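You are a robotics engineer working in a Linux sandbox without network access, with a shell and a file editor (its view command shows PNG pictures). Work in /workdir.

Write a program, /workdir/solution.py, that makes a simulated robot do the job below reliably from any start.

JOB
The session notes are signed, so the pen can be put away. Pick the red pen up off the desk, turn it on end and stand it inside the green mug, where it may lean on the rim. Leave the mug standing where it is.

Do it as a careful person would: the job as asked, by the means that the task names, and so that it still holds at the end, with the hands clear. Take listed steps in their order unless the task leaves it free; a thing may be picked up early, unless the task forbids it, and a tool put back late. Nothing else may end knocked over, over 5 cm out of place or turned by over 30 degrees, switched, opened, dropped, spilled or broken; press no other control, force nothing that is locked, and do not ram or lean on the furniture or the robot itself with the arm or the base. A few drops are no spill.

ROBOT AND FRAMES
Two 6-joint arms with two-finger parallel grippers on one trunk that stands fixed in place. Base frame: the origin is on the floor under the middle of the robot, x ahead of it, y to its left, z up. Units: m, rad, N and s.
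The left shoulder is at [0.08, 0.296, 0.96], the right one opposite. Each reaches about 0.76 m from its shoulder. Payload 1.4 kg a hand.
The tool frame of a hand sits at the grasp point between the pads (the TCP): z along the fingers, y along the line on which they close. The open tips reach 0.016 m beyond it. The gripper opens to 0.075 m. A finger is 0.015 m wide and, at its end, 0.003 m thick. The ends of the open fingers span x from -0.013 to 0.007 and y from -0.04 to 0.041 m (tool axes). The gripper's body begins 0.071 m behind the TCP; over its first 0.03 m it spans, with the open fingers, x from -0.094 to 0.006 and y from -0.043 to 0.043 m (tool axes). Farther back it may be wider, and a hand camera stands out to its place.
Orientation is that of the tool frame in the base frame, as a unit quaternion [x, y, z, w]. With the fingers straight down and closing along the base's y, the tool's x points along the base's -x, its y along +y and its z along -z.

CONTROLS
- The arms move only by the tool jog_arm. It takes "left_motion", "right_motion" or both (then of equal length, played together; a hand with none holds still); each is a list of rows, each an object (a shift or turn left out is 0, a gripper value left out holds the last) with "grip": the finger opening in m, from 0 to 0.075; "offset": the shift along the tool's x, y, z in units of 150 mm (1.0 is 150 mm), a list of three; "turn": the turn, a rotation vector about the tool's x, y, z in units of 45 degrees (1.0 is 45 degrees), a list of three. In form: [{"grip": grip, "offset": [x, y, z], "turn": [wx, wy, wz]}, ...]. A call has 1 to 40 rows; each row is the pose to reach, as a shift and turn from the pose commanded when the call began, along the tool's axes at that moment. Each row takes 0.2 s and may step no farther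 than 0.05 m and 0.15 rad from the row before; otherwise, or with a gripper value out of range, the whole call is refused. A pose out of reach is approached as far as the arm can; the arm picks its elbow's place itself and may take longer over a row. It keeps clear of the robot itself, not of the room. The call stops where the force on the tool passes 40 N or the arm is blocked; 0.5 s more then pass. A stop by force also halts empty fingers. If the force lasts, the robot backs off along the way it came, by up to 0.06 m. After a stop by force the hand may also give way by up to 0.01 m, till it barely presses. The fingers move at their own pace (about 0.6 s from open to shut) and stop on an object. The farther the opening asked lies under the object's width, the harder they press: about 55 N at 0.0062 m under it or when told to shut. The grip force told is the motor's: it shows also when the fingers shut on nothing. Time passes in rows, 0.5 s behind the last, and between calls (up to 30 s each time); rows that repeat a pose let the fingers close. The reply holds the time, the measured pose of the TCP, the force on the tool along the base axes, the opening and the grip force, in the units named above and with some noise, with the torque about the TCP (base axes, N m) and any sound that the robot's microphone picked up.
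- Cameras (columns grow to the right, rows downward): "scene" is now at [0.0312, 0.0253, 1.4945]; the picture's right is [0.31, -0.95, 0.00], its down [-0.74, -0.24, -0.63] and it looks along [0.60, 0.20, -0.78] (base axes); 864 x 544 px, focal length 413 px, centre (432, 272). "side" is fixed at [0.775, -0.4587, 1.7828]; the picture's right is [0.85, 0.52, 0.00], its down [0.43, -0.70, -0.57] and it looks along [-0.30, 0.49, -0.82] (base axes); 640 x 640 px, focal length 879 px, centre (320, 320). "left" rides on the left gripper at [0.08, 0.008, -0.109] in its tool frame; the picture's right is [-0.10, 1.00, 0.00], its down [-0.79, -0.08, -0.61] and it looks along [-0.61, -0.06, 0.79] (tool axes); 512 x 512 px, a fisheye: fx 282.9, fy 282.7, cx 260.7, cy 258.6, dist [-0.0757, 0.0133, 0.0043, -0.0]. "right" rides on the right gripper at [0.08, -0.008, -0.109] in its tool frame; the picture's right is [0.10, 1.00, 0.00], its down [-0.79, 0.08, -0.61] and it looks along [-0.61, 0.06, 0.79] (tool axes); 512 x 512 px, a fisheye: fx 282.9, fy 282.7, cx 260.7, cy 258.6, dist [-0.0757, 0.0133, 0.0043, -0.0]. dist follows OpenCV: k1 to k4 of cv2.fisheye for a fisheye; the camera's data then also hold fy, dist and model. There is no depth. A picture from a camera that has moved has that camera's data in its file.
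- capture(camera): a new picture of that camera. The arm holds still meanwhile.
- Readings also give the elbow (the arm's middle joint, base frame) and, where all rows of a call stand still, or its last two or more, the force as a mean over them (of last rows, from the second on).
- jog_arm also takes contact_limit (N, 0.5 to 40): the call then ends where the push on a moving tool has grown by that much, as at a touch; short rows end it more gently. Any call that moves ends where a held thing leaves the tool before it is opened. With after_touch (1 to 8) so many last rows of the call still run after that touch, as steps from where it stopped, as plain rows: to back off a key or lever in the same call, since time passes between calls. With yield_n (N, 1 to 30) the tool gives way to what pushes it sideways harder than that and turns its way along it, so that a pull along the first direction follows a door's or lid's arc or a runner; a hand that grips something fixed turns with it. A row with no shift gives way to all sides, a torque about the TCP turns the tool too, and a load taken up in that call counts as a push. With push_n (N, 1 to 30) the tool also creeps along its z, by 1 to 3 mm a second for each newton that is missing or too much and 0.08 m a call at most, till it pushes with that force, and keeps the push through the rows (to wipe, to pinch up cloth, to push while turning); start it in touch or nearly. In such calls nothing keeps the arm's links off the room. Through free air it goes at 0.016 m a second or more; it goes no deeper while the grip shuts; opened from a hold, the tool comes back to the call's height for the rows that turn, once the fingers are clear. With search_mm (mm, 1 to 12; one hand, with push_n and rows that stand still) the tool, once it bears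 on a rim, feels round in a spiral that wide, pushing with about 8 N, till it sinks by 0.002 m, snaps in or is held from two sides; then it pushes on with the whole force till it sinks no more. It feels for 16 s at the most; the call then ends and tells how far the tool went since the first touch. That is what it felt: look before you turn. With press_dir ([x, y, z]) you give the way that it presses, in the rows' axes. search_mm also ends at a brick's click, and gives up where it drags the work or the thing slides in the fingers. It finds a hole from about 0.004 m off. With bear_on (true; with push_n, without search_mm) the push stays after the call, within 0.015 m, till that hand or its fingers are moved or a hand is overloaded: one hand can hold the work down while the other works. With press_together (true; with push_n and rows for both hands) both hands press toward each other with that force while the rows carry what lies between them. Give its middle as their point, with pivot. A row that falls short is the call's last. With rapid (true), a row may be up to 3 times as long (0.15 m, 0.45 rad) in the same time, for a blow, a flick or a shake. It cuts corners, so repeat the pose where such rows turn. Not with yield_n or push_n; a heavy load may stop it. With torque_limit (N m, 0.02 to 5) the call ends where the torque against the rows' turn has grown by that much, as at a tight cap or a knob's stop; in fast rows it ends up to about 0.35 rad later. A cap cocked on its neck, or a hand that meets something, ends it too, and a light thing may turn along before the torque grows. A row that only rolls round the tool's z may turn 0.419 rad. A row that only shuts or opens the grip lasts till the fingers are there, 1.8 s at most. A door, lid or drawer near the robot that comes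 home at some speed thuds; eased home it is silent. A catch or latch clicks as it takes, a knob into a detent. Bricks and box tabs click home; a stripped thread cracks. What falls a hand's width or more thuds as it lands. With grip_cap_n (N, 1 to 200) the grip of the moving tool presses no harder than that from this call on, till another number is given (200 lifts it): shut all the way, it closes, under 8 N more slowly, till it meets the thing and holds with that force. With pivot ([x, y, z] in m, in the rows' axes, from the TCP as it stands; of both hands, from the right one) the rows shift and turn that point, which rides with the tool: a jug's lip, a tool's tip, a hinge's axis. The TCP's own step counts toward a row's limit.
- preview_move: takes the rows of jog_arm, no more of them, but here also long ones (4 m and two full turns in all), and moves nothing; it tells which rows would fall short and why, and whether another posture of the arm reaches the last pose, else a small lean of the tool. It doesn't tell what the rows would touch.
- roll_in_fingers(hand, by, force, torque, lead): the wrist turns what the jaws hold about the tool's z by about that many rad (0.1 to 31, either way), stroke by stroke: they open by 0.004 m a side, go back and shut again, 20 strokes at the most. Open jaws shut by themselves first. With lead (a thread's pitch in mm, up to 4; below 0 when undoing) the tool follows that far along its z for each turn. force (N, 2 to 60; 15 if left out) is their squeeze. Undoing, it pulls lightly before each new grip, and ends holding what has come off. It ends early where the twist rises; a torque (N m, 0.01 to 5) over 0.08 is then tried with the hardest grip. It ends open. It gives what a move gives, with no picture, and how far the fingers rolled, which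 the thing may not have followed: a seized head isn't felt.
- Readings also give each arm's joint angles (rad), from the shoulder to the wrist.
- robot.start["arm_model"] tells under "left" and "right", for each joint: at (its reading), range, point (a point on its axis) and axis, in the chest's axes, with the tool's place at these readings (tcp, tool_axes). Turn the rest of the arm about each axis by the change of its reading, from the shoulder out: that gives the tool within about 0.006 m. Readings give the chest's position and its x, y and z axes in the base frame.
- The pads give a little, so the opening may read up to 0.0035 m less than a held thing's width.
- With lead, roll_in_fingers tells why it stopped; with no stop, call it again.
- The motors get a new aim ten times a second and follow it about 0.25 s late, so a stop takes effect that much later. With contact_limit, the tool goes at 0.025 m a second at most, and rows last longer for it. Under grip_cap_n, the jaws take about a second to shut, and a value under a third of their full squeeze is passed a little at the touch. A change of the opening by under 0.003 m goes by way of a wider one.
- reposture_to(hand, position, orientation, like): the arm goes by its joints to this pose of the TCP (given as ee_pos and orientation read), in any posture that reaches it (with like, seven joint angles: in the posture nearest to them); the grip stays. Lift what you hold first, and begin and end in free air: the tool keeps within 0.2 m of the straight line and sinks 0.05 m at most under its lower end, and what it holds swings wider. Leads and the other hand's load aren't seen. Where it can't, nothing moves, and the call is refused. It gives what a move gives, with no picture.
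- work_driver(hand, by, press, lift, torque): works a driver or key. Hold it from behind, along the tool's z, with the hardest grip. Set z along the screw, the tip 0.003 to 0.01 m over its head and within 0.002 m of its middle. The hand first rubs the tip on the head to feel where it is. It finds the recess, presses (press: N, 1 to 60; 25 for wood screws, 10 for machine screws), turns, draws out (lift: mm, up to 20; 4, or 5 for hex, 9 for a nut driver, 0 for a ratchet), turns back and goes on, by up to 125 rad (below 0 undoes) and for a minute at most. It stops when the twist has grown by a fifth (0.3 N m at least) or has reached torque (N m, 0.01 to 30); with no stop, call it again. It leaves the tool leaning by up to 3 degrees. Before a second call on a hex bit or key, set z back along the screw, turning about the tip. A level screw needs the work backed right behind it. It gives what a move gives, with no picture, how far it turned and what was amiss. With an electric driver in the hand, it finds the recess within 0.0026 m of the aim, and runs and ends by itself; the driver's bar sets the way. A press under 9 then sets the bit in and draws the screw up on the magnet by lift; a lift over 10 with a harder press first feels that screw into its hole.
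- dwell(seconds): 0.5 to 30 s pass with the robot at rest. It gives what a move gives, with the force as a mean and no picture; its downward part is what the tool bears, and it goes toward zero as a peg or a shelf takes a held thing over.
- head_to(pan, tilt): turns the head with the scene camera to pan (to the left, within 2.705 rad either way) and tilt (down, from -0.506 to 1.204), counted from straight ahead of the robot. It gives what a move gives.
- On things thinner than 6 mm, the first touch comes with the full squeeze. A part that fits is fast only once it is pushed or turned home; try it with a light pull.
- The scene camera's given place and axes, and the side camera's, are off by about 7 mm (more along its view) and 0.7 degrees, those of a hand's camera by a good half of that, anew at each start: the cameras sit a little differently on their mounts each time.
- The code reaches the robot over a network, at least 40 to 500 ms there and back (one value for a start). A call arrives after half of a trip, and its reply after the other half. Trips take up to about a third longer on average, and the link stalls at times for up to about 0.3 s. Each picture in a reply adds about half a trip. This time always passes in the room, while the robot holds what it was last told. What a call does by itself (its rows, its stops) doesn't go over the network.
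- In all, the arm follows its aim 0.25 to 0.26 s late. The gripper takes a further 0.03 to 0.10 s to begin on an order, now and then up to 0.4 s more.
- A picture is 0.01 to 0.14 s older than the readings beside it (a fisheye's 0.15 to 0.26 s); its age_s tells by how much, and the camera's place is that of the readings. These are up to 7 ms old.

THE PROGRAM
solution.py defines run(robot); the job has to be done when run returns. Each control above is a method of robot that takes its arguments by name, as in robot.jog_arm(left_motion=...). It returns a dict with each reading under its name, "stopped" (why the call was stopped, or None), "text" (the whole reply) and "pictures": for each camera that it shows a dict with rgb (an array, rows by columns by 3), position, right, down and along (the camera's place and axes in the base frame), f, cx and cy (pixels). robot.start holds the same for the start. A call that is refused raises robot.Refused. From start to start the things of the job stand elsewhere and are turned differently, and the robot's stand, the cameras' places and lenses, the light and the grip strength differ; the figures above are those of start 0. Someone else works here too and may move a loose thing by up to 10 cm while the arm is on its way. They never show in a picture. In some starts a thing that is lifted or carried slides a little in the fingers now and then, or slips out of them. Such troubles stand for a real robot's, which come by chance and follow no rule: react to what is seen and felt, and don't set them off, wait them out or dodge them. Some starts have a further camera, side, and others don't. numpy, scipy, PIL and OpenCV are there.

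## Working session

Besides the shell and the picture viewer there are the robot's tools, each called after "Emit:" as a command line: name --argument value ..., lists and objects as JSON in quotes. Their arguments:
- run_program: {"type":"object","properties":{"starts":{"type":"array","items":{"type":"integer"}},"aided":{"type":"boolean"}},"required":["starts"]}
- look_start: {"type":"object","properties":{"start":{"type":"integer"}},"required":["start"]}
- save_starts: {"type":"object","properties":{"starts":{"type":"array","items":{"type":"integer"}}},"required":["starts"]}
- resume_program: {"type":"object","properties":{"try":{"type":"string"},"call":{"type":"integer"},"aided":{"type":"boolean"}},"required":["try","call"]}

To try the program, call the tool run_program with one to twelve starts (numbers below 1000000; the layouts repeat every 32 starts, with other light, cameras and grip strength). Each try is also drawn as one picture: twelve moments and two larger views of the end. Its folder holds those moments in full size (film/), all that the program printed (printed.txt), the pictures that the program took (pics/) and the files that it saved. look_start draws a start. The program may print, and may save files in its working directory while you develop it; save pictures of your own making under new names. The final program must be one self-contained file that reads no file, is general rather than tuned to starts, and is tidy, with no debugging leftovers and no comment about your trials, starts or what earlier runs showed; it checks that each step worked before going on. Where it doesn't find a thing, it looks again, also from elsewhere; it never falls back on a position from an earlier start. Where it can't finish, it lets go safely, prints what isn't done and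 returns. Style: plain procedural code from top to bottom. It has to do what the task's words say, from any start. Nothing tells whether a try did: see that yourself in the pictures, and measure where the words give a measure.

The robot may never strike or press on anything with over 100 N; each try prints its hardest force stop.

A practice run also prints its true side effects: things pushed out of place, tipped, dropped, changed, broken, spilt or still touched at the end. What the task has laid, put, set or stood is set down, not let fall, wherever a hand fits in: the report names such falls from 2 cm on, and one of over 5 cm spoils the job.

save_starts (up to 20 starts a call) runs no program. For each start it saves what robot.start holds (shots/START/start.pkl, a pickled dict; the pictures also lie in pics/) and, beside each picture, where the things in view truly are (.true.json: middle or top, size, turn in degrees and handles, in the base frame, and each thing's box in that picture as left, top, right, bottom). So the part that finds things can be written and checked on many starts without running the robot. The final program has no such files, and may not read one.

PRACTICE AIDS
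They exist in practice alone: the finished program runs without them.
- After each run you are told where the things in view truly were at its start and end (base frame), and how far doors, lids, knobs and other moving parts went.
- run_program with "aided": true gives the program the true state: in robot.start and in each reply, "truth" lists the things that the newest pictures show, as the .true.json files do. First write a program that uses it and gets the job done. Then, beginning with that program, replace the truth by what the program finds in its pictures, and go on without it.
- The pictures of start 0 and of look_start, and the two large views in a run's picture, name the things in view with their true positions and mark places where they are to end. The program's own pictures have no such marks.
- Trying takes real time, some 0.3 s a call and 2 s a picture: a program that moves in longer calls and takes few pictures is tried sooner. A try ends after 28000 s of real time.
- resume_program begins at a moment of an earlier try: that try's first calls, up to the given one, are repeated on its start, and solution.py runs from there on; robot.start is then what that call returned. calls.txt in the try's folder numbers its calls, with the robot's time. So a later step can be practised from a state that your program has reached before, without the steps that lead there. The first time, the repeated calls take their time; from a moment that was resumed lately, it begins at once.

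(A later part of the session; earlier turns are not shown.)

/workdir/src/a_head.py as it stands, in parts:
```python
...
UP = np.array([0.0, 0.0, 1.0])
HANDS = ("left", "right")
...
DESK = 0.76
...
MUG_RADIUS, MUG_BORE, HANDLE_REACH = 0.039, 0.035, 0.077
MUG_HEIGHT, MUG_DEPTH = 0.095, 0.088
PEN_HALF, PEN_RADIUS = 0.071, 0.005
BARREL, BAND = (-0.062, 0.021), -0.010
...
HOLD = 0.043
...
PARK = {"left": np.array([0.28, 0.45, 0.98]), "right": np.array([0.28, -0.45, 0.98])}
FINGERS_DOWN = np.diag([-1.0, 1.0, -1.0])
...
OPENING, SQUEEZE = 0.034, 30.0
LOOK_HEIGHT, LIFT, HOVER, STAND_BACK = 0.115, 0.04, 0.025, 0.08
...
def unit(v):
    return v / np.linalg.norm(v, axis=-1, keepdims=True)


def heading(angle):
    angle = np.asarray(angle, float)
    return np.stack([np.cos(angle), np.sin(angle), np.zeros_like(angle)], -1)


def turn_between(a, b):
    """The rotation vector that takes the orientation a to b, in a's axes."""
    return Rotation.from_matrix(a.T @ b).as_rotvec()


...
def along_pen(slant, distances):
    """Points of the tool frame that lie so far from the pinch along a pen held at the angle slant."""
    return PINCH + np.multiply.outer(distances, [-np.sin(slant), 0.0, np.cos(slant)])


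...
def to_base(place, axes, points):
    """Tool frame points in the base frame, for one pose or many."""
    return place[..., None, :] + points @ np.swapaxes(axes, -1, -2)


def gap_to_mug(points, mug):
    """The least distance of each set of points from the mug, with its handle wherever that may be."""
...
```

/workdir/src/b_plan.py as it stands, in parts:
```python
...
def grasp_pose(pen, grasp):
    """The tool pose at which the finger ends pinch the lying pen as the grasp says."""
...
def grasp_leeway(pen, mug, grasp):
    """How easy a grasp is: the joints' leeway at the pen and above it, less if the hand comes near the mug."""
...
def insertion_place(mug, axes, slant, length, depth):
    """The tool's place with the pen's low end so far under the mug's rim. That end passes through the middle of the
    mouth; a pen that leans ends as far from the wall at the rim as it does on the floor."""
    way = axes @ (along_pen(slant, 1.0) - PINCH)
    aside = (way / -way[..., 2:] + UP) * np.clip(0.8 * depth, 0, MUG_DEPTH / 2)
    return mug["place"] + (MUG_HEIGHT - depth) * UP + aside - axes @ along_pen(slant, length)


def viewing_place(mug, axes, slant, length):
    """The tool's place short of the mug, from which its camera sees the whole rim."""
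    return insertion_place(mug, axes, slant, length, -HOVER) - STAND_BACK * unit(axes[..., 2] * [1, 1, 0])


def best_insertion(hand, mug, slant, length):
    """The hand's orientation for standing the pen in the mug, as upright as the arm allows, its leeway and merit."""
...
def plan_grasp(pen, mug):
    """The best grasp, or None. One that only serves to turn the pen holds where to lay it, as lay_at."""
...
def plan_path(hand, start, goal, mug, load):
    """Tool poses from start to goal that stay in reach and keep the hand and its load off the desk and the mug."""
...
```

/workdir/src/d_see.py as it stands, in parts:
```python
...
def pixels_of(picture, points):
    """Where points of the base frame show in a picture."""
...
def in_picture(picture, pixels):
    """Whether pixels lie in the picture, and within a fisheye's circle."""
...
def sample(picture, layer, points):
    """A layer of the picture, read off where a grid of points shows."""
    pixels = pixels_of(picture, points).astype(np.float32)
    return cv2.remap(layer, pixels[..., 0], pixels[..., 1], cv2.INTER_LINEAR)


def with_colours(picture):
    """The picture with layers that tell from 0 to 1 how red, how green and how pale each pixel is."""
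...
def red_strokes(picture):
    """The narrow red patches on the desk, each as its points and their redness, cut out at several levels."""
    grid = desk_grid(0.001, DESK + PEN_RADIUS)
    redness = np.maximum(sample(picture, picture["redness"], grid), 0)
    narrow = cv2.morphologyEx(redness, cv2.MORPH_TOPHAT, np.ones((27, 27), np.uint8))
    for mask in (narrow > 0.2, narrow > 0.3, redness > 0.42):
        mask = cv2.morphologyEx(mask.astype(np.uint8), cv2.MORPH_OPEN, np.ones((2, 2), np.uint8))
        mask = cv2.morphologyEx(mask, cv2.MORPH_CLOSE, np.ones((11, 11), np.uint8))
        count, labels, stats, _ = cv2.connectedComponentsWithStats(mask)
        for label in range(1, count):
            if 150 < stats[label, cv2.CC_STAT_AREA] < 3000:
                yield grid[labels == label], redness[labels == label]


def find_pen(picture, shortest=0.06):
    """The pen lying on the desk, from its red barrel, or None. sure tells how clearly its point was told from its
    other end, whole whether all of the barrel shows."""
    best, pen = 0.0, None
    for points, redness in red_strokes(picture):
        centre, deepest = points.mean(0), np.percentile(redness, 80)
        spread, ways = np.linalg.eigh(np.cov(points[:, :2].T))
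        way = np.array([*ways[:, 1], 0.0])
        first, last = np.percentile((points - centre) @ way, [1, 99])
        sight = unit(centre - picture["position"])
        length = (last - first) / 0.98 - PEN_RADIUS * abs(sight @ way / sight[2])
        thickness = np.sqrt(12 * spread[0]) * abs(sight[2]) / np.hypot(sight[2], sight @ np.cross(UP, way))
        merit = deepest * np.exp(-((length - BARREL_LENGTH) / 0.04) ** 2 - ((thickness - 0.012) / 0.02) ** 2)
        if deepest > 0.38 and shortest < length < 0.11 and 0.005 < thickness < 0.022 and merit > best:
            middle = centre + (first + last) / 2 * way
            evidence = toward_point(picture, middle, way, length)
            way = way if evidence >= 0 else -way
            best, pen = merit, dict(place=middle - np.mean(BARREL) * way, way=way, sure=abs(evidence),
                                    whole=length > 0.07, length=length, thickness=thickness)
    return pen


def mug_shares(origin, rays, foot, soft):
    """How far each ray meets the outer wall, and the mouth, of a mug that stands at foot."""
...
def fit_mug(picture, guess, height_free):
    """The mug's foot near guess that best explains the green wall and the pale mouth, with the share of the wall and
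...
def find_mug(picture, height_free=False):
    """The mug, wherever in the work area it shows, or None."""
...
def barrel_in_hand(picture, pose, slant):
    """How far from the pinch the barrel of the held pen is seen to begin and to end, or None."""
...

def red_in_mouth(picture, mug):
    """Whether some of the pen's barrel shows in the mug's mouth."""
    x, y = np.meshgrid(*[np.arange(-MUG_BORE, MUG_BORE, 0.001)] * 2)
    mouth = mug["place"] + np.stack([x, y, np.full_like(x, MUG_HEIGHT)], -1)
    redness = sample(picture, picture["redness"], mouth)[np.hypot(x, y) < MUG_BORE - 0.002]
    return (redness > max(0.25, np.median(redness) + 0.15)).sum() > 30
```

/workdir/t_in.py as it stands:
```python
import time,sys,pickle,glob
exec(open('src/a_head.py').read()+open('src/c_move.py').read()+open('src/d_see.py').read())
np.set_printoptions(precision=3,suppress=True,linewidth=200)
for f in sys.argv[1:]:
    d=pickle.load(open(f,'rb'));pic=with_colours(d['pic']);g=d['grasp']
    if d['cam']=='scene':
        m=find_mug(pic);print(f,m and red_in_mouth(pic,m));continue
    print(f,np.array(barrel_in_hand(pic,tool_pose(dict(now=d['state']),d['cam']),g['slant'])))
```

View /workdir/pics/a.png

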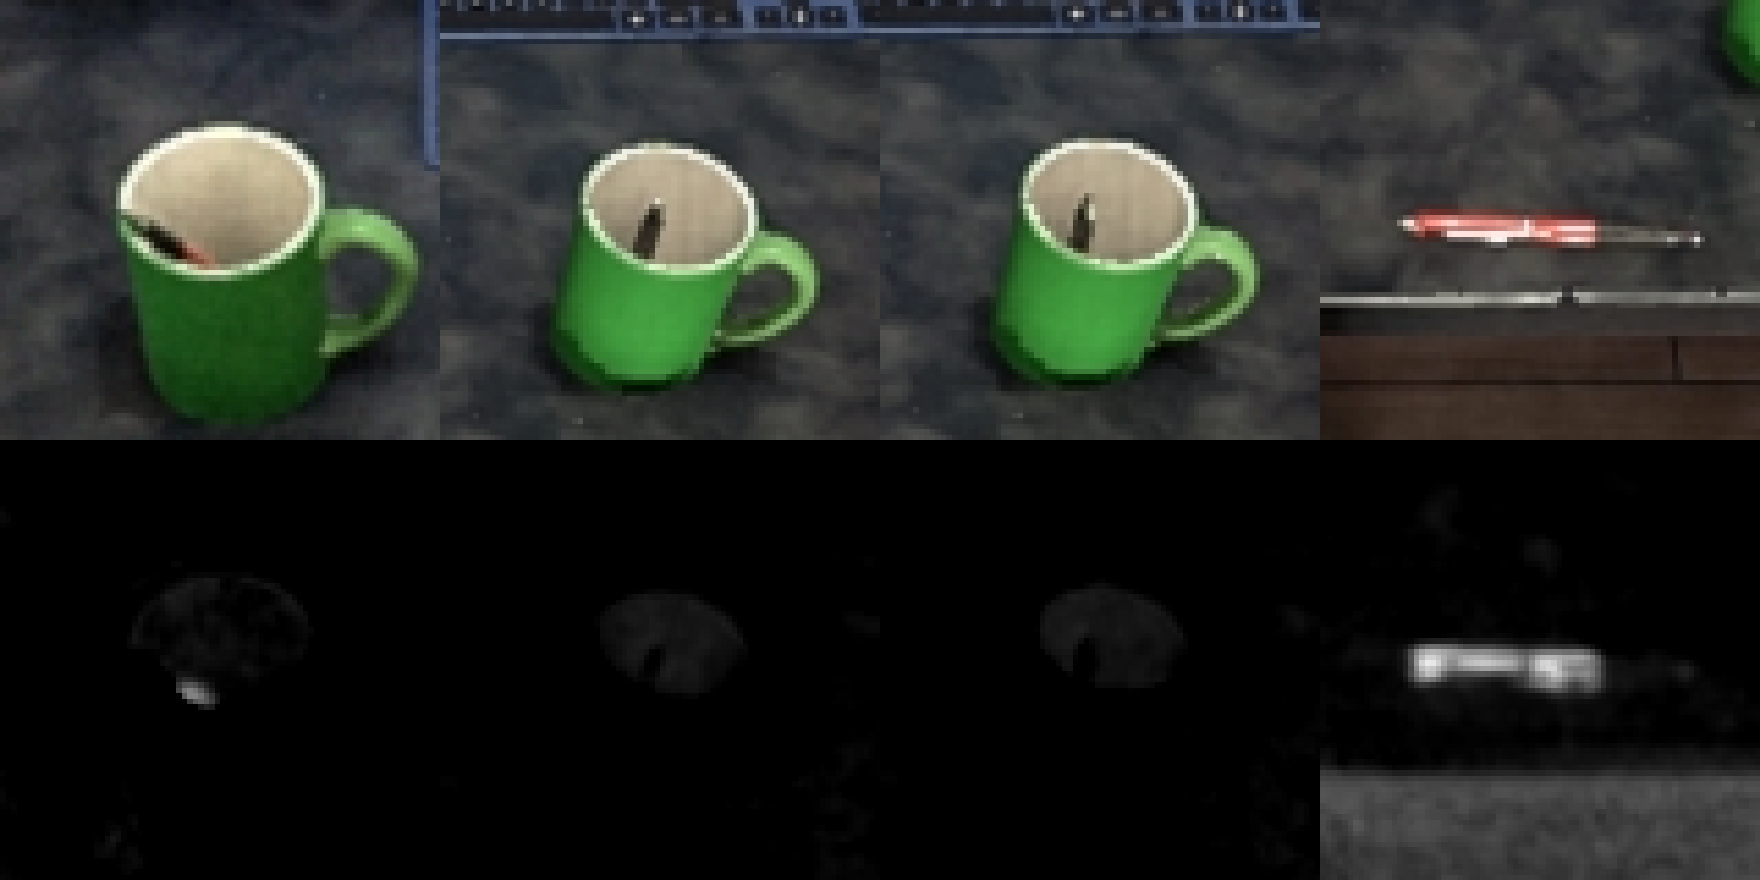

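```bash
cd /workdir && python - <<'EOF'
s=open('src/d_see.py').read()
s=s.replace("for mask in (narrow > 0.2, narrow > 0.3, redness > 0.42):","for mask in (narrow > 0.13, narrow > 0.2, narrow > 0.3, redness > 0.42):")
s=s.replace("deepest > 0.38","deepest > 0.3")
old=s[s.index('def red_in_mouth('):]
new='''def stroke_in_mouth(picture, mug):
    """The area of the mug's mouth that a narrow dark or red thing covers."""
    x, y = np.meshgrid(*[np.arange(-0.045, 0.045, 0.001)] * 2)
    mouth = mug["place"] + np.stack([x, y, np.full_like(x, MUG_HEIGHT)], -1)
    inside = (np.hypot(x, y) < MUG_BORE - 0.002) & in_picture(picture, pixels_of(picture, mouth))
    light = sample(picture, picture["rgb"], mouth)[..., 1] * inside
    around = cv2.morphologyEx(light, cv2.MORPH_CLOSE, np.ones((21, 21), np.uint8))
    return ((light < 0.6 * around) & inside).sum() * 0.001 ** 2


def pen_enters_mug(picture, pose, slant, length, mug):
    """Whether the held pen is seen to pass in front of the mug's far wall and to vanish behind the near one."""
    along = np.arange(0.01, length - 0.008, 0.001)
    grid = to_base(*pose, along_pen(slant, along)[:, None] + np.outer(np.arange(-0.009, 0.0095, 0.001), [0, 1, 0]))
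    wall, mouth = (share.reshape(grid.shape[:2]).min(1) > 0.9 for share in mug_shares(
        picture["position"], unit(grid - picture["position"]).reshape(-1, 3), mug["place"], 0.001))
    if wall.sum() < 5:
        return False
    green = cv2.blur(sample(picture, picture["green"], grid), (3, 1)).min(1)
    light = cv2.blur(sample(picture, picture["rgb"], grid)[..., 1].astype(np.float32), (3, 1))
    crosses = light.min(1) < 0.7 * light.max(1)
    return green[wall].mean() > 0.5 and (mouth.sum() < 3 or crosses[mouth].mean() > 0.5)


'''
s=s.replace(old,new)
open('src/d_see.py','w').write(s)
EOF
cat > src/c_move.py <<'EOF'
# ---------------------------------------------------------------- moving

def tool_pose(job, hand):
    now = job["now"]
    return np.array(now[hand + "_ee_pos"]), Rotation.from_quat(now[hand + "_orientation"]).as_matrix()


def rows_through(start, poses, pace):
    """Poses along the way from start through the given ones, no farther apart than pace and a row's turn."""
    poses = [start] + list(poses)
    steps = [max(np.linalg.norm(b[0] - a[0]) / pace, np.linalg.norm(turn_between(a[1], b[1])) / 0.11) + 1e-6
             for a, b in zip(poses, poses[1:])]
    marks = np.concatenate([[0], np.cumsum(steps)])
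    count = int(np.ceil(marks[-1]))
    at = np.arange(1, count + 1) / count * marks[-1] * (1 - 1e-9)
    places = np.stack([np.interp(at, marks, column) for column in np.array([p for p, _ in poses]).T], -1)
    return list(zip(places, Slerp(marks, Rotation.from_matrix([axes for _, axes in poses]))(at).as_matrix()))


def jog(job, hand, poses, pace=0.03):
    """Command the tool through the poses. Returns whether it went on to the last without a stop."""
    rows = rows_through(job["aim"][hand], poses, pace)
    for first in range(0, len(rows), 39):
        part = rows[first:first + 39]
        place, axes = job["aim"][hand]
        motion = [dict(offset=(axes.T @ (p - place) / 0.15).tolist(),
                       turn=(turn_between(axes, a) / (np.pi / 4)).tolist()) for p, a in part + part[-1:]]
        job["now"] = job["robot"].jog_arm(**{hand + "_motion": motion})
        read = tool_pose(job, hand)
        if job["now"]["stopped"] or np.linalg.norm(read[0] - part[-1][0]) > 0.045:
            job["aim"][hand] = read
            return False
        job["aim"][hand] = part[-1]
    return True


def shift(job, hand, by, pace=0.015):
    place, axes = job["aim"][hand]
    return jog(job, hand, [(place + by, axes)], pace)


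def approach(job, hand, goal, within=0.003):
    """Take the tool straight to a goal close by, moving the command on by what the soft joints leave missing.
    Returns whether it got there."""
    for _ in range(5):
        place, axes = tool_pose(job, hand)
        if np.linalg.norm(goal[0] - place) < within and np.linalg.norm(turn_between(axes, goal[1])) < 0.035:
            break
        aim = job["aim"][hand]
        if not jog(job, hand, [(aim[0] + goal[0] - place, aim[1] @ axes.T @ goal[1])], pace=0.015):
            return False
    return np.linalg.norm(goal[0] - tool_pose(job, hand)[0]) < 0.012


def travel(job, hand, goal, load=np.zeros((0, 3))):
    """Take the tool, and the load given by its outline, through free air to the goal. Returns whether it got there."""
    path = plan_path(hand, job["aim"][hand], goal, job["mug"], load)
    return jog(job, hand, path[1:]) and approach(job, hand, goal, within=0.006)


def rise(job, hand, height):
    """Raise the tool straight up by the height."""
    place, axes = tool_pose(job, hand)
    return approach(job, hand, (place + height * UP, axes), within=0.008)


def touch_down(job, hand, lowest, keep):
    """Lower the tool in short steps till it stops following, then take back all but keep of what was commanded
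    beyond the touch. Returns whether it touched something above the height lowest."""
    free_lag = 0.009
    while (before := tool_pose(job, hand)[0][2]) > lowest:
        if not shift(job, hand, -0.005 * UP):
            return False
        height = tool_pose(job, hand)[0][2]
        lag = height - job["aim"][hand][0][2]
        if before - height > 0.003:
            free_lag = lag
        elif lag > free_lag + 0.007:
            return shift(job, hand, (lag - free_lag - keep) * UP)
    return False


def set_grip(job, hand, opening):
    job["now"] = job["robot"].jog_arm(**{hand + "_motion": [dict(grip=opening)]}, grip_cap_n=SQUEEZE)


def holds_pen(job, hand):
    return 0.004 < job["now"][hand + "_grip_width"] < 0.016


def park(job, hand):
    """Raise the hand above the mug and take it to its side, out of the head camera's view of the desk."""
    place = tool_pose(job, hand)[0]
    if np.linalg.norm(place - PARK[hand]) < 0.05:
        return
    if place[2] < DESK + MUG_HEIGHT + 0.01:
        rise(job, hand, DESK + MUG_HEIGHT + 0.02 - place[2])
    jog(job, hand, plan_path(hand, job["aim"][hand], (PARK[hand], FINGERS_DOWN), job["mug"], np.zeros((0, 3)))[1:])


EOF
cat > src/e_job.py <<'EOF'
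# ---------------------------------------------------------------- the job

def look(job, camera):
    return with_colours(job["robot"].capture(camera=camera)["pictures"][camera])


def views_of_desk(job):
    """Pictures of the desk: from the head, from the side camera if there is one, then from a hand on either side."""
    for camera in ("scene", "side"):
        if camera in job["robot"].start["pictures"]:
            yield look(job, camera)
    for (x, y), (hand, side) in itertools.product(((0.55, 0.12), (0.48, 0.32)), zip(HANDS, (1, -1))):
        axes = Rotation.from_euler("zy", [-90 * side, -33], degrees=True).as_matrix() @ FINGERS_DOWN
        travel(job, hand, (np.array([x, side * y, DESK + 0.24]), axes))
        picture = look(job, hand)
        park(job, hand)
        yield picture


def survey(job):
    """Clear the hands away and find the mug and the pen. Returns where the pen is, or None if one was not found."""
    for hand in HANDS:
        park(job, hand)
    mug = pen = None
    for picture in views_of_desk(job):
        seen = find_mug(picture)
        if seen and job["picked"] and stroke_in_mouth(picture, seen) > 0.00006:
            return "in the mug"
        mug, pen = mug or seen, pen or find_pen(picture)
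        if mug and pen:
            job.update(mug=mug, pen=pen)
            return "on the desk"
    return None


def pointing_alike(seen, pen):
    """The pen as just seen, pointing the way that this sighting and the earlier ones together speak for."""
    evidence = seen["sure"] + np.round(seen["way"] @ pen["way"]) * min(pen["sure"], 1.5)
    if evidence < 0:
        seen = dict(seen, place=seen["place"] + 2 * np.mean(BARREL) * seen["way"], way=-seen["way"])
    return dict(seen, sure=abs(evidence))


def hover_over_pen(job):
    """Bring a hand over the pen and correct the plan by that hand's camera. Returns the grasp, or None."""
    grasp = plan_grasp(job["pen"], job["mug"])
    for _ in range(4):
        if not grasp:
            break
        hand = grasp["hand"]
        park(job, HANDS[1 - HANDS.index(hand)])
        set_grip(job, hand, OPENING)
        place, axes = grasp_pose(job["pen"], grasp)
        if not travel(job, hand, (place + LOOK_HEIGHT * UP, axes)):
            break
        picture = look(job, hand)
        pen = find_pen(picture)
        if not pen:
            break
        pen = pointing_alike(pen, job["pen"])
        off = pen["place"] - job["pen"]["place"]
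        as_planned = np.linalg.norm(off) < 0.045 and pen["way"] @ job["pen"]["way"] > 0.97
        expected = job["mug"]["place"] + off * as_planned
        mug = find_mug(picture)
        if mug and np.linalg.norm(mug["place"] - expected) > 0.035:
            as_planned = False
        else:
            mug = dict(job["mug"], place=mug["place"] if mug else expected)
        job.update(pen=pen, mug=mug)
        if not as_planned or grasp_leeway(pen, mug, grasp) < 0.02:
            grasp = plan_grasp(pen, mug)
            continue
        if "lay_at" in grasp:
            grasp["lay_at"]["place"] = grasp["lay_at"]["place"] + off
        if np.linalg.norm(off) < 0.02:
            return grasp
    return None


def follow_pen(job, hand):
    """Correct the pen's place by a close picture. Returns whether it still lies about where it did."""
    picture, pen = look(job, hand), job["pen"]
    seen = find_pen(picture, shortest=0.04)
    if not seen or abs(seen["way"] @ pen["way"]) < 0.98:
        return False
    way = seen["way"] * np.sign(seen["way"] @ pen["way"])
    off = seen["place"] + np.mean(BARREL) * (seen["way"] - way) - pen["place"]
    lengthwise = (off @ way) * way
    if np.linalg.norm(off - lengthwise) > 0.015 or np.linalg.norm(lengthwise) > 0.025:
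        return False
    from_above = unit(pen["place"] - picture["position"])[2] < -0.85
    job["pen"] = dict(pen, way=way, place=pen["place"] + (off if seen["whole"] and from_above else off - lengthwise))
    return True


def pick_up(job, grasp):
    """Go down on the pen, pinch it with the finger ends on the desk and lift it. Returns whether it is held."""
    hand = grasp["hand"]
    for height in (0.06, 0.028):
        place, axes = grasp_pose(job["pen"], grasp)
        if not (approach(job, hand, (place + height * UP, axes)) and follow_pen(job, hand)):
            return False
    place, axes = grasp_pose(job["pen"], grasp)
    if not approach(job, hand, (place + 0.022 * UP, axes), within=0.0025):
        return False
    touch_down(job, hand, place[2] - 0.015, keep=0.002 + 0.012 * abs(np.sin(grasp["cant"])))
    set_grip(job, hand, 0.018)
    set_grip(job, hand, 0.0)
    if not holds_pen(job, hand):
        return False
    job["picked"] = True
    return rise(job, hand, LIFT) and holds_pen(job, hand)


def pen_outline(grasp):
    return along_pen(grasp["slant"], grasp["hold"] + np.linspace(-PEN_HALF - 0.01, PEN_HALF + 0.01, 9))


def lay_down(job, grasp, pen):
    """Lay the held pen on the desk at the given place, or the nearest that is clear of the mug, and let go."""
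    hand, grasp = grasp["hand"], dict(grasp, skew=0.0 if "lay_at" in grasp else grasp["skew"])
    shifts = np.array([far * heading(a) for far in (0.0, 0.04, 0.08, 0.12) for a in np.radians(np.arange(-90, 91, 45))])
    spots = dict(place=pen["place"] + shifts, way=np.tile(pen["way"], (len(shifts), 1)))
    points = spots["place"][:, None] + np.outer(np.linspace(-PEN_HALF, PEN_HALF, 7), pen["way"])
    room = np.minimum(grasp_leeway(spots, job["mug"], grasp), 3 * (gap_to_mug(points, job["mug"]) - 0.01))
    best = (np.minimum(room, 0.03) - 0.05 * np.linalg.norm(shifts, axis=1)).argmax()
    place, axes = grasp_pose(dict(pen, place=spots["place"][best]), grasp)
    travel(job, hand, (place + LIFT * UP, axes), pen_outline(grasp))
    if holds_pen(job, hand):
        approach(job, hand, (place + 0.022 * UP, axes))
        touch_down(job, hand, place[2] - 0.015, keep=0.0)
    set_grip(job, hand, OPENING)


def free_length(job, grasp, picture):
    """How far the held pen runs out from the pinch, or None if it is not seen to be held well enough."""
    barrel = barrel_in_hand(picture, tool_pose(job, grasp["hand"]), grasp["slant"])
    if not barrel:
        return None
    length = barrel[1] + PEN_HALF - max(grasp["end"] * np.array(BARREL))
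    return length if abs(length - PEN_HALF - HOLD) < 0.022 else None


def face_mug(job, grasp, length):
    """Carry the pen, upright, to just short of the mug and measure the mug from there. Returns the hand's axes and
    the pen's free length, or None."""
    hand, slant = grasp["hand"], grasp["slant"]
    for _ in range(4):
        axes, free, _ = best_insertion(hand, job["mug"], slant, length)
        if free < 0.02:
            break
        if not travel(job, hand, (viewing_place(job["mug"], axes, slant, length), axes), pen_outline(grasp)):
            break
        picture = look(job, hand)
        length = free_length(job, grasp, picture)
        close_up = find_mug(picture, height_free=True)
        mug = close_up or find_mug(look(job, "scene"))
        if not (length and mug):
            break
        if np.linalg.norm((mug["place"] - job["mug"]["place"])[:2]) > 0.035:
            job["mug"] = mug
        elif close_up:
            job["mug"] = dict(job["mug"], place=mug["place"])
            return axes, length
    return None


def enter_mug(job, grasp, axes, length):
    """Lower the pen into the mug in stages, checking each by the hand's camera. Returns whether it is inside."""
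    hand, slant = grasp["hand"], grasp["slant"]
    for depth in (-HOVER, 0.02, 0.045):
        if not approach(job, hand, (insertion_place(job["mug"], axes, slant, length, depth), axes)):
            return False
        picture = look(job, hand)
        foot, shows, areas = fit_mug(picture, job["mug"]["place"], height_free=True)
        if depth < 0:
            if areas[1] > 0.001 and (shows[1] < 0.6 or np.linalg.norm(foot - job["mug"]["place"]) > 0.025):
                return False
        elif shows[0] < 0.8 or np.linalg.norm(foot - job["mug"]["place"]) > 0.02:
            return False
        else:
            job["mug"] = dict(job["mug"], place=foot)
    return pen_enters_mug(picture, tool_pose(job, hand), slant, length, job["mug"])


def stand_in_mug(job, grasp):
    """Stand the held pen on the mug's floor, let go and draw the hand away. Returns whether that was done."""
    hand, slant = grasp["hand"], grasp["slant"]
    length = free_length(job, grasp, look(job, hand))
    for _ in range(3):
        faced = length and face_mug(job, grasp, length)
        if not faced:
            return False
        axes, length = faced
        inside = enter_mug(job, grasp, axes, length)
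        floor = insertion_place(job["mug"], axes, slant, length, MUG_DEPTH)
        if inside and approach(job, hand, (floor + 0.02 * UP, axes)):
            touch_down(job, hand, floor[2] - 0.015, keep=0.001)
            set_grip(job, hand, OPENING)
            rise(job, hand, 0.07)
            job["mug"] = dict(job["mug"], place=job["mug"]["place"] + 0.05 * UP)
            return True
        over = insertion_place(job["mug"], axes, slant, length, -HOVER)
        rise(job, hand, max(over[2] - tool_pose(job, hand)[0][2], 0.0))
        if not holds_pen(job, hand):
            break
    return False


def handle_pen(job):
    """One round with the pen on the desk: into the mug with it, or else lay it down so that the next round can."""
    grasp = hover_over_pen(job)
    if not grasp:
        return
    hand = grasp["hand"]
    if pick_up(job, grasp) and "lay_at" not in grasp and stand_in_mug(job, grasp):
        return
    if holds_pen(job, hand):
        lay_down(job, grasp, grasp.get("lay_at", job["pen"]))
    else:
        set_grip(job, hand, OPENING)


def run(robot):
    job = dict(robot=robot, picked=False, mug=dict(place=np.array([2.0, 0.0, DESK]), handles=[]))
    job["now"] = robot.head_to(pan=0.0, tilt=0.95)
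    job["aim"] = {hand: tool_pose(job, hand) for hand in HANDS}
    whereabouts = survey(job) or survey(job)
    for _ in range(ROUNDS):
        if whereabouts != "on the desk":
            break
        handle_pen(job)
        whereabouts = survey(job) or survey(job)
    if whereabouts == "in the mug":
        print("The pen stands in the mug.")
    elif whereabouts == "on the desk":
        print("Not done: the pen still lies on the desk; it could not be got into the mug.")
    else:
        print("Not done: the pen or the mug could not be found, so the pen is not known to stand in the mug.")
EOF
sed -i 's/^LOOK_HEIGHT, LIFT, HOVER, STAND_BACK = .*/&\nROUNDS = 10/' src/a_head.py
cat > src/z_dev.py <<'EOF'


# ---- development wrapper
import pickle, sys, functools
np.set_printoptions(precision=3, suppress=True, linewidth=220)
_D = dict(n=0, stack=[], grasp=None, T={})
def _truth(r):
    T = {t['name']: t for t in r.get('truth', []) if 'centre' in t and t['name'] in ('pen', 'mug')}
    for t in r.get('truth', []):
        if t['name'] == 'mug' and 'top' in t and 'mug' not in T:
            T['mug'] = dict(centre=list(np.array(t['top']) + 0.019 * heading(np.radians(t['yaw']))), yaw=t['yaw'])
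    return T
def _fmt(v):
    if isinstance(v, dict):
        return '{' + ' '.join('%s=%s' % (k, round(np.degrees(x)) if k in ('slant', 'cant', 'skew') else len(x) if k == 'handles' else _fmt(x)) for k, x in v.items()) + '}'
    if isinstance(v, (tuple, list)): return '(' + ' '.join(_fmt(x) for x in v) + ')'
    if isinstance(v, np.ndarray): return 'R' if v.ndim == 2 else str(v)
    if isinstance(v, (float, np.floating)): return '%.4g' % v
    return str(v)
def _say(*a): print('  ' * len(_D['stack']), *a)
def look(job, camera):
    r = job['robot'].capture(camera=camera); _D['n'] += 1; T = _truth(r)
    tag = _D['stack'][-1] if _D['stack'] else 'x'
    pickle.dump(dict(pic=r['pictures'][camera], truth=T, state={k: v for k, v in job['now'].items() if k not in ('truth', 'text', 'pictures')}, tag=tag, cam=camera, grasp=_D['grasp'], mug=job['mug'], pen=job.get('pen')),
                open('c%02d_%s_%s.pkl' % (_D['n'], camera, tag), 'wb'))
    s = ''
    if 'pen' in T: s += ' TRUE pen %s yaw %s tilt %s z %s' % (T['pen']['centre'], T['pen']['yaw'], T['pen'].get('tilt'), T['pen'].get('foot_top_z'))
    if 'mug' in T: s += ' mug %s' % (np.array(T['mug']['centre']) - 0.019 * heading(np.radians(T['mug']['yaw'])))[:2]
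    _say('LOOK', _D['n'], camera, s)
    return with_colours(r['pictures'][camera])
def _wrap(name, stage=False):
    f = globals()[name]
    def g(*a, **k):
        if name == 'pick_up': _D['grasp'] = a[1]
        if stage: _say('>', name); _D['stack'].append(name)
        r = f(*a, **k)
        if stage: _D['stack'].pop()
        extra = ''
        if name in ('touch_down', 'set_grip', 'travel', 'rise', 'approach'):
            job, h = a[0], a[1]; p = tool_pose(job, h)[0]; n = job['now']
            extra = '%s at %s aim %s F %s w %s' % (h, p, ((job['aim'][h][0] - p) * 1000).round(), n[h + '_contact_force'], n[h + '_grip_width'])
            if name == 'touch_down': extra += ' above nominal %.1f' % ((p[2] - a[2] - 0.015) * 1000)
            if name == 'approach' and r: return r
        if name == 'fit_mug' and _D['stack'][-1] != 'enter_mug': return r
        _say('<' if stage else '-', name, _fmt(r), extra)
        return r
    globals()[name] = g
for _n in 'survey hover_over_pen pick_up lay_down face_mug enter_mug stand_in_mug'.split(): _wrap(_n, True)
for _n in 'find_pen find_mug fit_mug stroke_in_mouth plan_grasp barrel_in_hand free_length pen_enters_mug touch_down set_grip travel rise approach'.split(): _wrap(_n)
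_jog = jog
def jog(job, hand, *a, **k):
    r = _jog(job, hand, *a, **k)
    if not r: _say('STOP', hand, job['now']['stopped'], tool_pose(job, hand)[0], job['now'][hand + '_contact_force'])
    return r
_run = run
def run(robot):
    out = sys.stdout; sys.stdout = open('log.txt', 'w', buffering=1)
    try: _run(robot)
    finally:
        sys.stdout = out
    print(open('log.txt').read().splitlines()[-1], 'rounds', open('log.txt').read().count('> hover_over_pen'))
EOF
cat > mk.sh <<'EOF'
#!/bin/sh
cd /workdir
cat src/a_head.py src/b_plan.py src/c_move.py src/d_see.py src/e_job.py > solution.py
[ "$1" = dev ] && cat src/z_dev.py >> solution.py
python -m py_compile solution.py
EOF
chmod +x mk.sh; ./mk.sh dev; sed -i 's/red_in_mouth(pic,m)/stroke_in_mouth(pic,m)*1e6/' t_in.py; python t_in.py runs/006_start0/c*{end,survey}.pkl runs/00[56]_start1/c*{end,survey}.pkl;  python t_hand.py runs/005_start1/c01*.pkl
```

```text
runs/006_start0/c24_scene_end.pkl 7.0
runs/006_start0/c01_scene_survey.pkl 0.0
runs/006_start0/c10_scene_survey.pkl 0.0
runs/005_start1/c15_scene_end.pkl 187.0
runs/006_start1/c21_scene_end.pkl 138.0
runs/005_start1/c01_scene_survey.pkl 0.0
runs/006_start1/c01_scene_survey.pkl 0.0
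runs/006_start1/c07_scene_survey.pkl 0.0
005_start1/c01_scene_survey                 pen along  -22 across   20 yaw  0.8 dot  1 sure 1.2 len 80 th 11.8 | mug [17.8 16.8  0. ] shows [95.4 99.2] area [52.1 39.3] h2
```

```bash
cd /workdir && python - <<'EOF'
s=open('src/d_see.py').read()
old=s[s.index('def stroke_in_mouth('):s.index('def pen_enters_mug(')]
new='''def stroke_in_mouth(picture, mug):
    """The area of the mug's mouth that a narrow dark or red thing covers."""
    x, y = np.meshgrid(*[np.arange(-0.055, 0.055, 0.001)] * 2)
    mouth = mug["place"] + np.stack([x, y, np.full_like(x, MUG_HEIGHT)], -1)
    inside = (np.hypot(x, y) < MUG_BORE - 0.001) & in_picture(picture, pixels_of(picture, mouth))
    if not inside.any():
        return 0.0
    light = sample(picture, picture["rgb"], mouth)[..., 1]
    around = cv2.morphologyEx(light, cv2.MORPH_CLOSE, np.ones((21, 21), np.uint8))
    return ((light < 0.55 * np.minimum(around, np.median(light[inside]))) & inside).sum() * 0.001 ** 2


'''
s=s.replace(old,new)
open('src/d_see.py','w').write(s)
EOF
./mk.sh dev; python t_in.py runs/006_start0/c*{end,survey}.pkl runs/00[56]_start1/c*{end,survey}.pkl
```

```text
runs/006_start0/c24_scene_end.pkl 157.0
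runs/006_start0/c01_scene_survey.pkl 0.0
runs/006_start0/c10_scene_survey.pkl 0.0
runs/005_start1/c15_scene_end.pkl 222.0
runs/006_start1/c21_scene_end.pkl 179.99999999999997
runs/005_start1/c01_scene_survey.pkl 0.0
runs/006_start1/c01_scene_survey.pkl 0.0
runs/006_start1/c07_scene_survey.pkl 0.0
```

Emit:
run_program --starts '[2,5]' --aided true

```text
start 2: the program ran to its end; ended at 83 s after 51 calls; force stops 0; side effects: none; picture: runs/007_start2/film.png
truly, at the start (base frame, m): pen middle [0.488, 0.025, 0.765], turned -100.0 degrees; mug top [0.616, -0.12, 0.767], turned 5.0 degrees; sticky notes middle [0.4, 0.31, 0.765], turned -78.0 degrees; mug middle [0.634, -0.119, 0.807], turned 5.0 degrees
truly, at the end (base frame, m): pen middle [0.607, -0.119, 0.825], turned -30.0 degrees; mug top [0.616, -0.12, 0.767], turned 5.0 degrees; sticky notes middle [0.4, 0.31, 0.765], turned -78.0 degrees; headphone lead middle [0.485, 0.492, 0.765]; headphone plug middle [0.602, 0.31, 0.767], turned -90.0 degrees; wired headphones middle [0.717, 0.51, 0.794], turned -90.0 degrees
truly, parts that move: control key slides from 0 (shut) to 1 (open) mm: -0 at the start, -0 to -0 on the way, -0 at the end; fn key slides from 0 (shut) to 1 (open) mm: -0 at the start, -0 to -0 on the way, -0 at the end; shift key slides from 0 (shut) to 1 (open) mm: -0 at the start, -0 to -0 on the way, -0 at the end; caps key slides from 0 (shut) to 1 (open) mm: -0 at the start, -0 to -0 on the way, -0 at the end; alt key slides from 0 (shut) to 1 (open) mm: -0 at the start, -0 to -0 on the way, -0 at the end; letter z key slides from 0 (shut) to 1 (open) mm: -0 at the start, -0 to -0 on the way, -0 at the end; tab key slides from 0 (shut) to 1 (open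) mm: -0 at the start, -0 to -0 on the way, -0 at the end; letter a key slides from 0 (shut) to 1 (open) mm: -0 at the start, -0 to -0 on the way, -0 at the end
The pen stands in the mug. rounds 1

start 5: the program ran to its end; ended at 108 s after 83 calls; force stops 0; side effects: none; picture: runs/007_start5/film.png
truly, at the start (base frame, m): pen middle [0.5, 0.176, 0.765], turned 3.0 degrees; mug top [0.619, -0.168, 0.767], turned 72.0 degrees; sticky notes middle [0.4, 0.36, 0.765], turned -78.0 degrees; headphone lead middle [0.485, 0.542, 0.765]; mug middle [0.624, -0.151, 0.807], turned 72.0 degrees; headphone plug middle [0.602, 0.36, 0.767], turned -90.0 degrees
truly, at the end (base frame, m): pen middle [0.615, -0.16, 0.826], turned -28.0 degrees; mug top [0.619, -0.168, 0.767], turned 72.0 degrees; sticky notes middle [0.4, 0.36, 0.765], turned -78.0 degrees; headphone lead middle [0.485, 0.542, 0.765]; headphone plug middle [0.602, 0.36, 0.767], turned -90.0 degrees
truly, parts that move: control key slides from 0 (shut) to 1 (open) mm: -0 at the start, -0 to -0 on the way, -0 at the end; shift key slides from 0 (shut) to 1 (open) mm: -0 at the start, -0 to -0 on the way, -0 at the end; fn key slides from 0 (shut) to 1 (open) mm: -0 at the start, -0 to -0 on the way, -0 at the end; caps key slides from 0 (shut) to 1 (open) mm: -0 at the start, -0 to -0 on the way, -0 at the end; alt key slides from 0 (shut) to 1 (open) mm: -0 at the start, -0 to -0 on the way, -0 at the end; letter z key slides from 0 (shut) to 1 (open) mm: -0 at the start, -0 to -0 on the way, -0 at the end; tab key slides from 0 (shut) to 1 (open) mm: -0 at the start, -0 to -0 on the way, -0 at the end; letter a key slides from 0 (shut) to 1 (open) mm: -0 at the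 start, -0 to -0 on the way, -0 at the end
The pen stands in the mug. rounds 2
```

```bash
cd /workdir; cat runs/007_start2/log.txt runs/007_start5/log.txt | cut -c1-200
```

```text
 > survey
   LOOK 1 scene  TRUE pen [0.488, 0.025, 0.765] yaw -100.0 tilt 0 z [0.76, 0.77] mug [ 0.616 -0.12 ]
   - find_mug {place=[ 0.612 -0.125  0.76 ] handles=5 shows=(0.9425 0.9924) areas=(0.004646 0.003825)} 
   - find_pen {place=[0.488 0.022 0.765] way=[-0.228 -0.974 -0.   ] sure=1.82 whole=True length=0.07798 thickness=0.0103} 
 < survey on the desk 
 > hover_over_pen
   - plan_grasp {hand=left end=1 slant=-70 cant=0 skew=0 hold=0.043} 
   - set_grip None left at [0.279 0.449 0.98 ] aim [ 1.  1. -0.] F [-2.3, -1.9, -1.0] w 0.035
   - travel True left at [0.499 0.069 0.894] aim [-0. -2. -4.] F [-0.2, 0.8, -0.4] w 0.034
   LOOK 2 left  TRUE pen [0.488, 0.025, 0.765] yaw -100.0 tilt 0 z [0.76, 0.77] mug [ 0.615 -0.121]
   - find_pen {place=[0.492 0.035 0.765] way=[-0.147 -0.989 -0.   ] sure=3.724 whole=True length=0.08158 thickness=0.01072} 
   - find_mug {place=[ 0.616 -0.104  0.76 ] handles=1 shows=(0.9451 0.8395) areas=(0.003685 0.003462)} 
 < hover_over_pen {hand=left end=1 slant=-70 cant=0 skew=0 hold=0.043} 
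 > pick_up
   LOOK 3 left  TRUE pen [0.488, 0.025, 0.765] yaw -100.0 tilt 0 z [0.76, 0.77] mug [ 0.615 -0.121]
   - find_pen {place=[0.495 0.034 0.765] way=[-0.143 -0.99  -0.   ] sure=4.491 whole=True length=0.08177 thickness=0.01073} 
   LOOK 4 left  TRUE pen [0.488, 0.025, 0.765] yaw -100.0 tilt 0 z [0.76, 0.77] mug [ 0.615 -0.121]
   - find_pen {place=[0.496 0.032 0.765] way=[-0.145 -0.989 -0.   ] sure=4.861 whole=True length=0.08134 thickness=0.01035} 
   - touch_down True left at [0.502 0.078 0.773] aim [-2.  0. -8.] F [-4.2, 1.8, 3.1] w 0.034 above nominal -2.7
   - set_grip None left at [0.502 0.078 0.772] aim [-2.  0. -8.] F [5.7, -0.7, 2.5] w 0.0191
   - set_grip None left at [0.503 0.078 0.772] aim [-3.  1. -8.] F [-3.8, 0.8, 2.5] w 0.0109
   - rise True left at [0.504 0.077 0.812] aim [ 2. -0.  8.] F [1.8, -0.2, -1.4] w 0.0109
 < pick_up True 
 > stand_in_mug
   LOOK 5 left  TRUE pen [0.493, 0.023, 0.804] yaw -99.0 tilt 3 z [0.799, 0.81] mug [ 0.615 -0.121]
   - barrel_in_hand (-0.013 0.068) 
   - free_length 0.118 
   > face_mug
     - travel True left at [ 0.547 -0.046  0.998] aim [-1. -0. 11.] F [3.6, -1.7, 0.2] w 0.0109
     LOOK 6 left  TRUE pen [0.556, -0.054, 0.945] yaw -32.0 tilt 94 z [0.874, 1.017] mug [ 0.615 -0.121]
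     - barrel_in_hand (-0.05 0.068) 
     - free_length 0.118 
     - find_mug {place=[ 0.615 -0.12   0.762] handles=1 shows=(0.9724 0.6909) areas=(0.003745 0.002156)} 
   < face_mug (R 0.118) 
   > enter_mug
     LOOK 7 left  TRUE pen [0.618, -0.12, 0.948] yaw -32.0 tilt 95 z [0.877, 1.02] mug [ 0.615 -0.121]
     - fit_mug ([ 0.616 -0.13   0.76 ] (0.5988 0.9751) (4.545e-06 0.001751)) 
     LOOK 8 left  TRUE pen [0.618, -0.121, 0.905] yaw -31.0 tilt 95 z [0.833, 0.976] mug [ 0.615 -0.121]
     - fit_mug ([ 0.614 -0.124  0.764] (0.9703 0.8088) (0.001787 0.002192)) 
     LOOK 9 left  TRUE pen [0.619, -0.122, 0.883] yaw -31.0 tilt 95 z [0.812, 0.954] mug [ 0.615 -0.121]
     - fit_mug ([ 0.612 -0.122  0.765] (0.9678 0.6241) (0.003499 0.001578)) 
     - pen_enters_mug True 
   < enter_mug True 
   - touch_down True left at [ 0.605 -0.117  0.891] aim [-2.  1. -8.] F [-1.4, 1.6, -0.2] w 0.0109 above nominal -2.9
   - set_grip None left at [ 0.605 -0.117  0.891] aim [-2.  1. -8.] F [0.1, 1.0, 0.0] w 0.0337
   - rise True left at [ 0.604 -0.117  0.956] aim [ 1. -1. 18.] F [1.3, 0.5, -2.4] w 0.0337
 < stand_in_mug True 
 > survey
   LOOK 10 scene  TRUE pen [0.607, -0.119, 0.825] yaw -30.0 tilt 125 z [0.764, 0.886] mug [ 0.616 -0.12 ]
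   - find_mug {place=[ 0.612 -0.124  0.76 ] handles=5 shows=(0.9403 0.9913) areas=(0.004646 0.003739)} 
   - stroke_in_mouth 5.2e-05 
   - find_pen None 
   LOOK 11 side  TRUE pen [0.607, -0.119, 0.825] yaw -30.0 tilt 125 z [0.764, 0.886] mug [ 0.616 -0.12 ]
   - find_mug {place=[ 0.609 -0.12   0.76 ] handles=1 shows=(0.8645 0.6408) areas=(0.003743 0.003625)} 
   - stroke_in_mouth 0.000209 
 < survey in the mug 
The pen stands in the mug.
 > survey
   LOOK 1 scene  TRUE pen [0.5, 0.176, 0.765] yaw 3.0 tilt 0 z [0.76, 0.77] mug [ 0.619 -0.168]
   - find_mug {place=[ 0.617 -0.169  0.76 ] handles=2 shows=(0.9485 0.9934) areas=(0.004799 0.003835)} 
   - find_pen {place=[0.498 0.178 0.765] way=[ 0.999  0.048 -0.   ] sure=0.2174 whole=True length=0.07468 thickness=0.01196} 
 < survey on the desk 
 > hover_over_pen
   - plan_grasp {hand=left end=1 slant=77 cant=0 skew=0 hold=0 lay_at={place=[0.498 0.178 0.765] way=[0.672 0.74  0.   ]}} 
   - set_grip None left at [0.262 0.463 0.958] aim [0. 0. 0.] F [-0.2, -0.7, 0.4] w 0.0354
   - travel True left at [0.495 0.179 0.893] aim [ 0. -2. -2.] F [-6.2, 1.7, -0.9] w 0.0336
   LOOK 2 left  TRUE pen [0.5, 0.176, 0.765] yaw 3.0 tilt 0 z [0.76, 0.77] mug [ 0.618 -0.169]
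   - find_pen {place=[0.506 0.178 0.765] way=[ 0.999  0.034 -0.   ] sure=1.954 whole=True length=0.08062 thickness=0.0107} 
   - find_mug {place=[ 0.623 -0.177  0.76 ] handles=2 shows=(0.9517 0.9906) areas=(0.006653 0.001321)} 
 < hover_over_pen {hand=left end=1 slant=77 cant=0 skew=0 hold=0 lay_at={place=[0.506 0.178 0.765] way=[0.672 0.74  0.   ]}} 
 > pick_up
   LOOK 3 left  TRUE pen [0.5, 0.176, 0.765] yaw 3.0 tilt 0 z [0.76, 0.77] mug [ 0.618 -0.169]
   - find_pen {place=[0.506 0.18  0.765] way=[ 0.999  0.034 -0.   ] sure=2.149 whole=True length=0.08106 thickness=0.01051} 
   LOOK 4 left  TRUE pen [0.5, 0.176, 0.765] yaw 3.0 tilt 0 z [0.76, 0.77] mug [ 0.618 -0.169]
   - find_pen {place=[0.506 0.18  0.765] way=[ 0.999  0.037 -0.   ] sure=2.749 whole=True length=0.08042 thickness=0.01004} 
   - touch_down True left at [0.503 0.18  0.777] aim [-1.  1. -9.] F [1.2, -0.3, 3.2] w 0.0336 above nominal 1.4
   - set_grip None left at [0.505 0.179 0.777] aim [-3.  2. -9.] F [-0.9, 0.5, 2.6] w 0.0177
   - set_grip None left at [0.505 0.179 0.777] aim [-3.  2. -9.] F [1.7, -0.6, 2.7] w 0.0087
   - rise True left at [0.504 0.18  0.816] aim [ 6.  0. 10.] F [0.1, -0.4, -2.2] w 0.0087
 < pick_up True 
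 > lay_down
   - travel True left at [0.506 0.175 0.82 ] aim [-2.  1. -4.] F [-2.5, 0.5, 1.0] w 0.0087
   - touch_down True left at [0.504 0.177 0.777] aim [-2.  1. -7.] F [1.1, -0.7, 2.6] w 0.0087 above nominal 1.4
   - set_grip None left at [0.506 0.174 0.778] aim [-4.  4. -7.] F [-3.0, -0.3, 1.4] w 0.0339
 < lay_down None 
 > survey
   - rise True left at [0.507 0.174 0.877] aim [3. 1. 8.] F [9.4, -3.6, 0.4] w 0.0339
   LOOK 5 scene  TRUE pen [0.502, 0.171, 0.765] yaw 48.0 tilt 0 z [0.76, 0.77] mug [ 0.619 -0.168]
   - find_mug {place=[ 0.617 -0.169  0.76 ] handles=2 shows=(0.9484 0.9933) areas=(0.004799 0.003835)} 
   - stroke_in_mouth 0 
   - find_pen {place=[0.498 0.174 0.765] way=[0.675 0.738 0.   ] sure=0.7627 whole=True length=0.08097 thickness=0.01471} 
 < survey on the desk 
 > hover_over_pen
   - plan_grasp {hand=left end=1 slant=-70 cant=0 skew=0 hold=0.043} 
   - set_grip None left at [0.279 0.45  0.974] aim [1. 0. 6.] F [0.7, -0.5, -2.3] w 0.0339
   - travel True left at [0.464 0.142 0.891] aim [ 2. -2. -0.] F [-2.8, 2.5, 0.1] w 0.0339
   LOOK 6 left  TRUE pen [0.502, 0.171, 0.765] yaw 48.0 tilt 0 z [0.76, 0.77] mug [ 0.618 -0.169]
   - find_pen {place=[0.5   0.167 0.765] way=[0.678 0.736 0.   ] sure=3.511 whole=True length=0.07825 thickness=0.00941} 
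   - find_mug {place=[ 0.614 -0.175  0.76 ] handles=17 shows=(0.9551 0.0001752) areas=(0.003488 8.32e-10)} 
 < hover_over_pen {hand=left end=1 slant=-70 cant=0 skew=0 hold=0.043} 
 > pick_up
   LOOK 7 left  TRUE pen [0.502, 0.171, 0.765] yaw 48.0 tilt 0 z [0.76, 0.77] mug [ 0.618 -0.169]
   - find_pen {place=[0.501 0.167 0.765] way=[0.678 0.735 0.   ] sure=4.435 whole=True length=0.07931 thickness=0.00921} 
   LOOK 8 left  TRUE pen [0.502, 0.171, 0.765] yaw 48.0 tilt 0 z [0.76, 0.77] mug [ 0.618 -0.169]
   - find_pen {place=[0.501 0.166 0.765] way=[0.677 0.736 0.   ] sure=4.561 whole=True length=0.08227 thickness=0.009951} 
   - touch_down True left at [0.469 0.133 0.777] aim [-2. -1. -7.] F [-1.5, 2.2, 3.0] w 0.0339 above nominal 1.9
   - set_grip None left at [0.469 0.133 0.777] aim [-2. -1. -7.] F [-3.6, 2.9, 2.9] w 0.0191
   - set_grip None left at [0.468 0.134 0.777] aim [-1. -2. -7.] F [-4.4, 2.8, 3.0] w 0.0113
   - rise True left at [0.468 0.134 0.817] aim [ 2. -3.  7.] F [0.5, -0.6, -1.2] w 0.0113
 < pick_up True 
 > stand_in_mug
   LOOK 9 left  TRUE pen [0.501, 0.17, 0.804] yaw 48.0 tilt 1 z [0.798, 0.809] mug [ 0.618 -0.169]
   - barrel_in_hand (-0.015 0.062) 
   - free_length 0.112 
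   > face_mug
     - travel True left at [ 0.524 -0.124  0.995] aim [-3. -3. -7.] F [-0.5, -0.1, 2.0] w 0.0113
     LOOK 10 left  TRUE pen [0.542, -0.13, 0.944] yaw -4.0 tilt 98 z [0.873, 1.015] mug [ 0.618 -0.169]
     - barrel_in_hand (0.001 0.062) 
     - free_length 0.112 
     - find_mug {place=[ 0.623 -0.171  0.77 ] handles=1 shows=(0.9694 0.9049) areas=(0.00414 0.002134)} 
   < face_mug (R 0.112) 
   > enter_mug
     LOOK 11 left  TRUE pen [0.613, -0.175, 0.951] yaw -7.0 tilt 98 z [0.88, 1.022] mug [ 0.618 -0.169]
     - fit_mug ([ 0.63  -0.169  0.77 ] (0.5491 0.9749) (1.739e-05 0.001416)) 
     LOOK 12 left  TRUE pen [0.617, -0.173, 0.906] yaw -4.0 tilt 98 z [0.835, 0.978] mug [ 0.618 -0.169]
     - fit_mug ([ 0.625 -0.166  0.771] (0.9597 0.9067) (0.002271 0.001566)) 
     LOOK 13 left  TRUE pen [0.62, -0.17, 0.88] yaw -4.0 tilt 98 z [0.809, 0.951] mug [ 0.618 -0.169]
     - fit_mug ([ 0.626 -0.167  0.769] (0.9673 0.7615) (0.004338 0.0006328)) 
     - pen_enters_mug True 
   < enter_mug True 
   - touch_down True left at [ 0.61  -0.162  0.889] aim [ -1.   2. -11.] F [-1.3, 0.6, 0.8] w 0.011 above nominal -0.5
   - set_grip None left at [ 0.61  -0.162  0.889] aim [ -1.   2. -11.] F [-0.3, -0.1, 1.0] w 0.0339
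   - rise True left at [ 0.61  -0.163  0.958] aim [ 2. -2. 18.] F [-0.6, -0.3, -3.9] w 0.0339
 < stand_in_mug True 
 > survey
   LOOK 14 scene  TRUE pen [0.615, -0.16, 0.826] yaw -28.0 tilt 77 z [0.763, 0.889] mug [ 0.619 -0.168]
   - find_mug {place=[ 0.617 -0.169  0.76 ] handles=2 shows=(0.9465 0.9901) areas=(0.004799 0.003751)} 
   - stroke_in_mouth 1.6e-05 
   - find_pen None 
   LOOK 15 side  TRUE pen [0.615, -0.16, 0.826] yaw -28.0 tilt 77 z [0.763, 0.889] mug [ 0.619 -0.168]
   - find_mug {place=[ 0.619 -0.17   0.76 ] handles=1 shows=(0.8639 0.911) areas=(0.002664 0.004717)} 
   - stroke_in_mouth 0.000638 
 < survey in the mug 
The pen stands in the mug.
```

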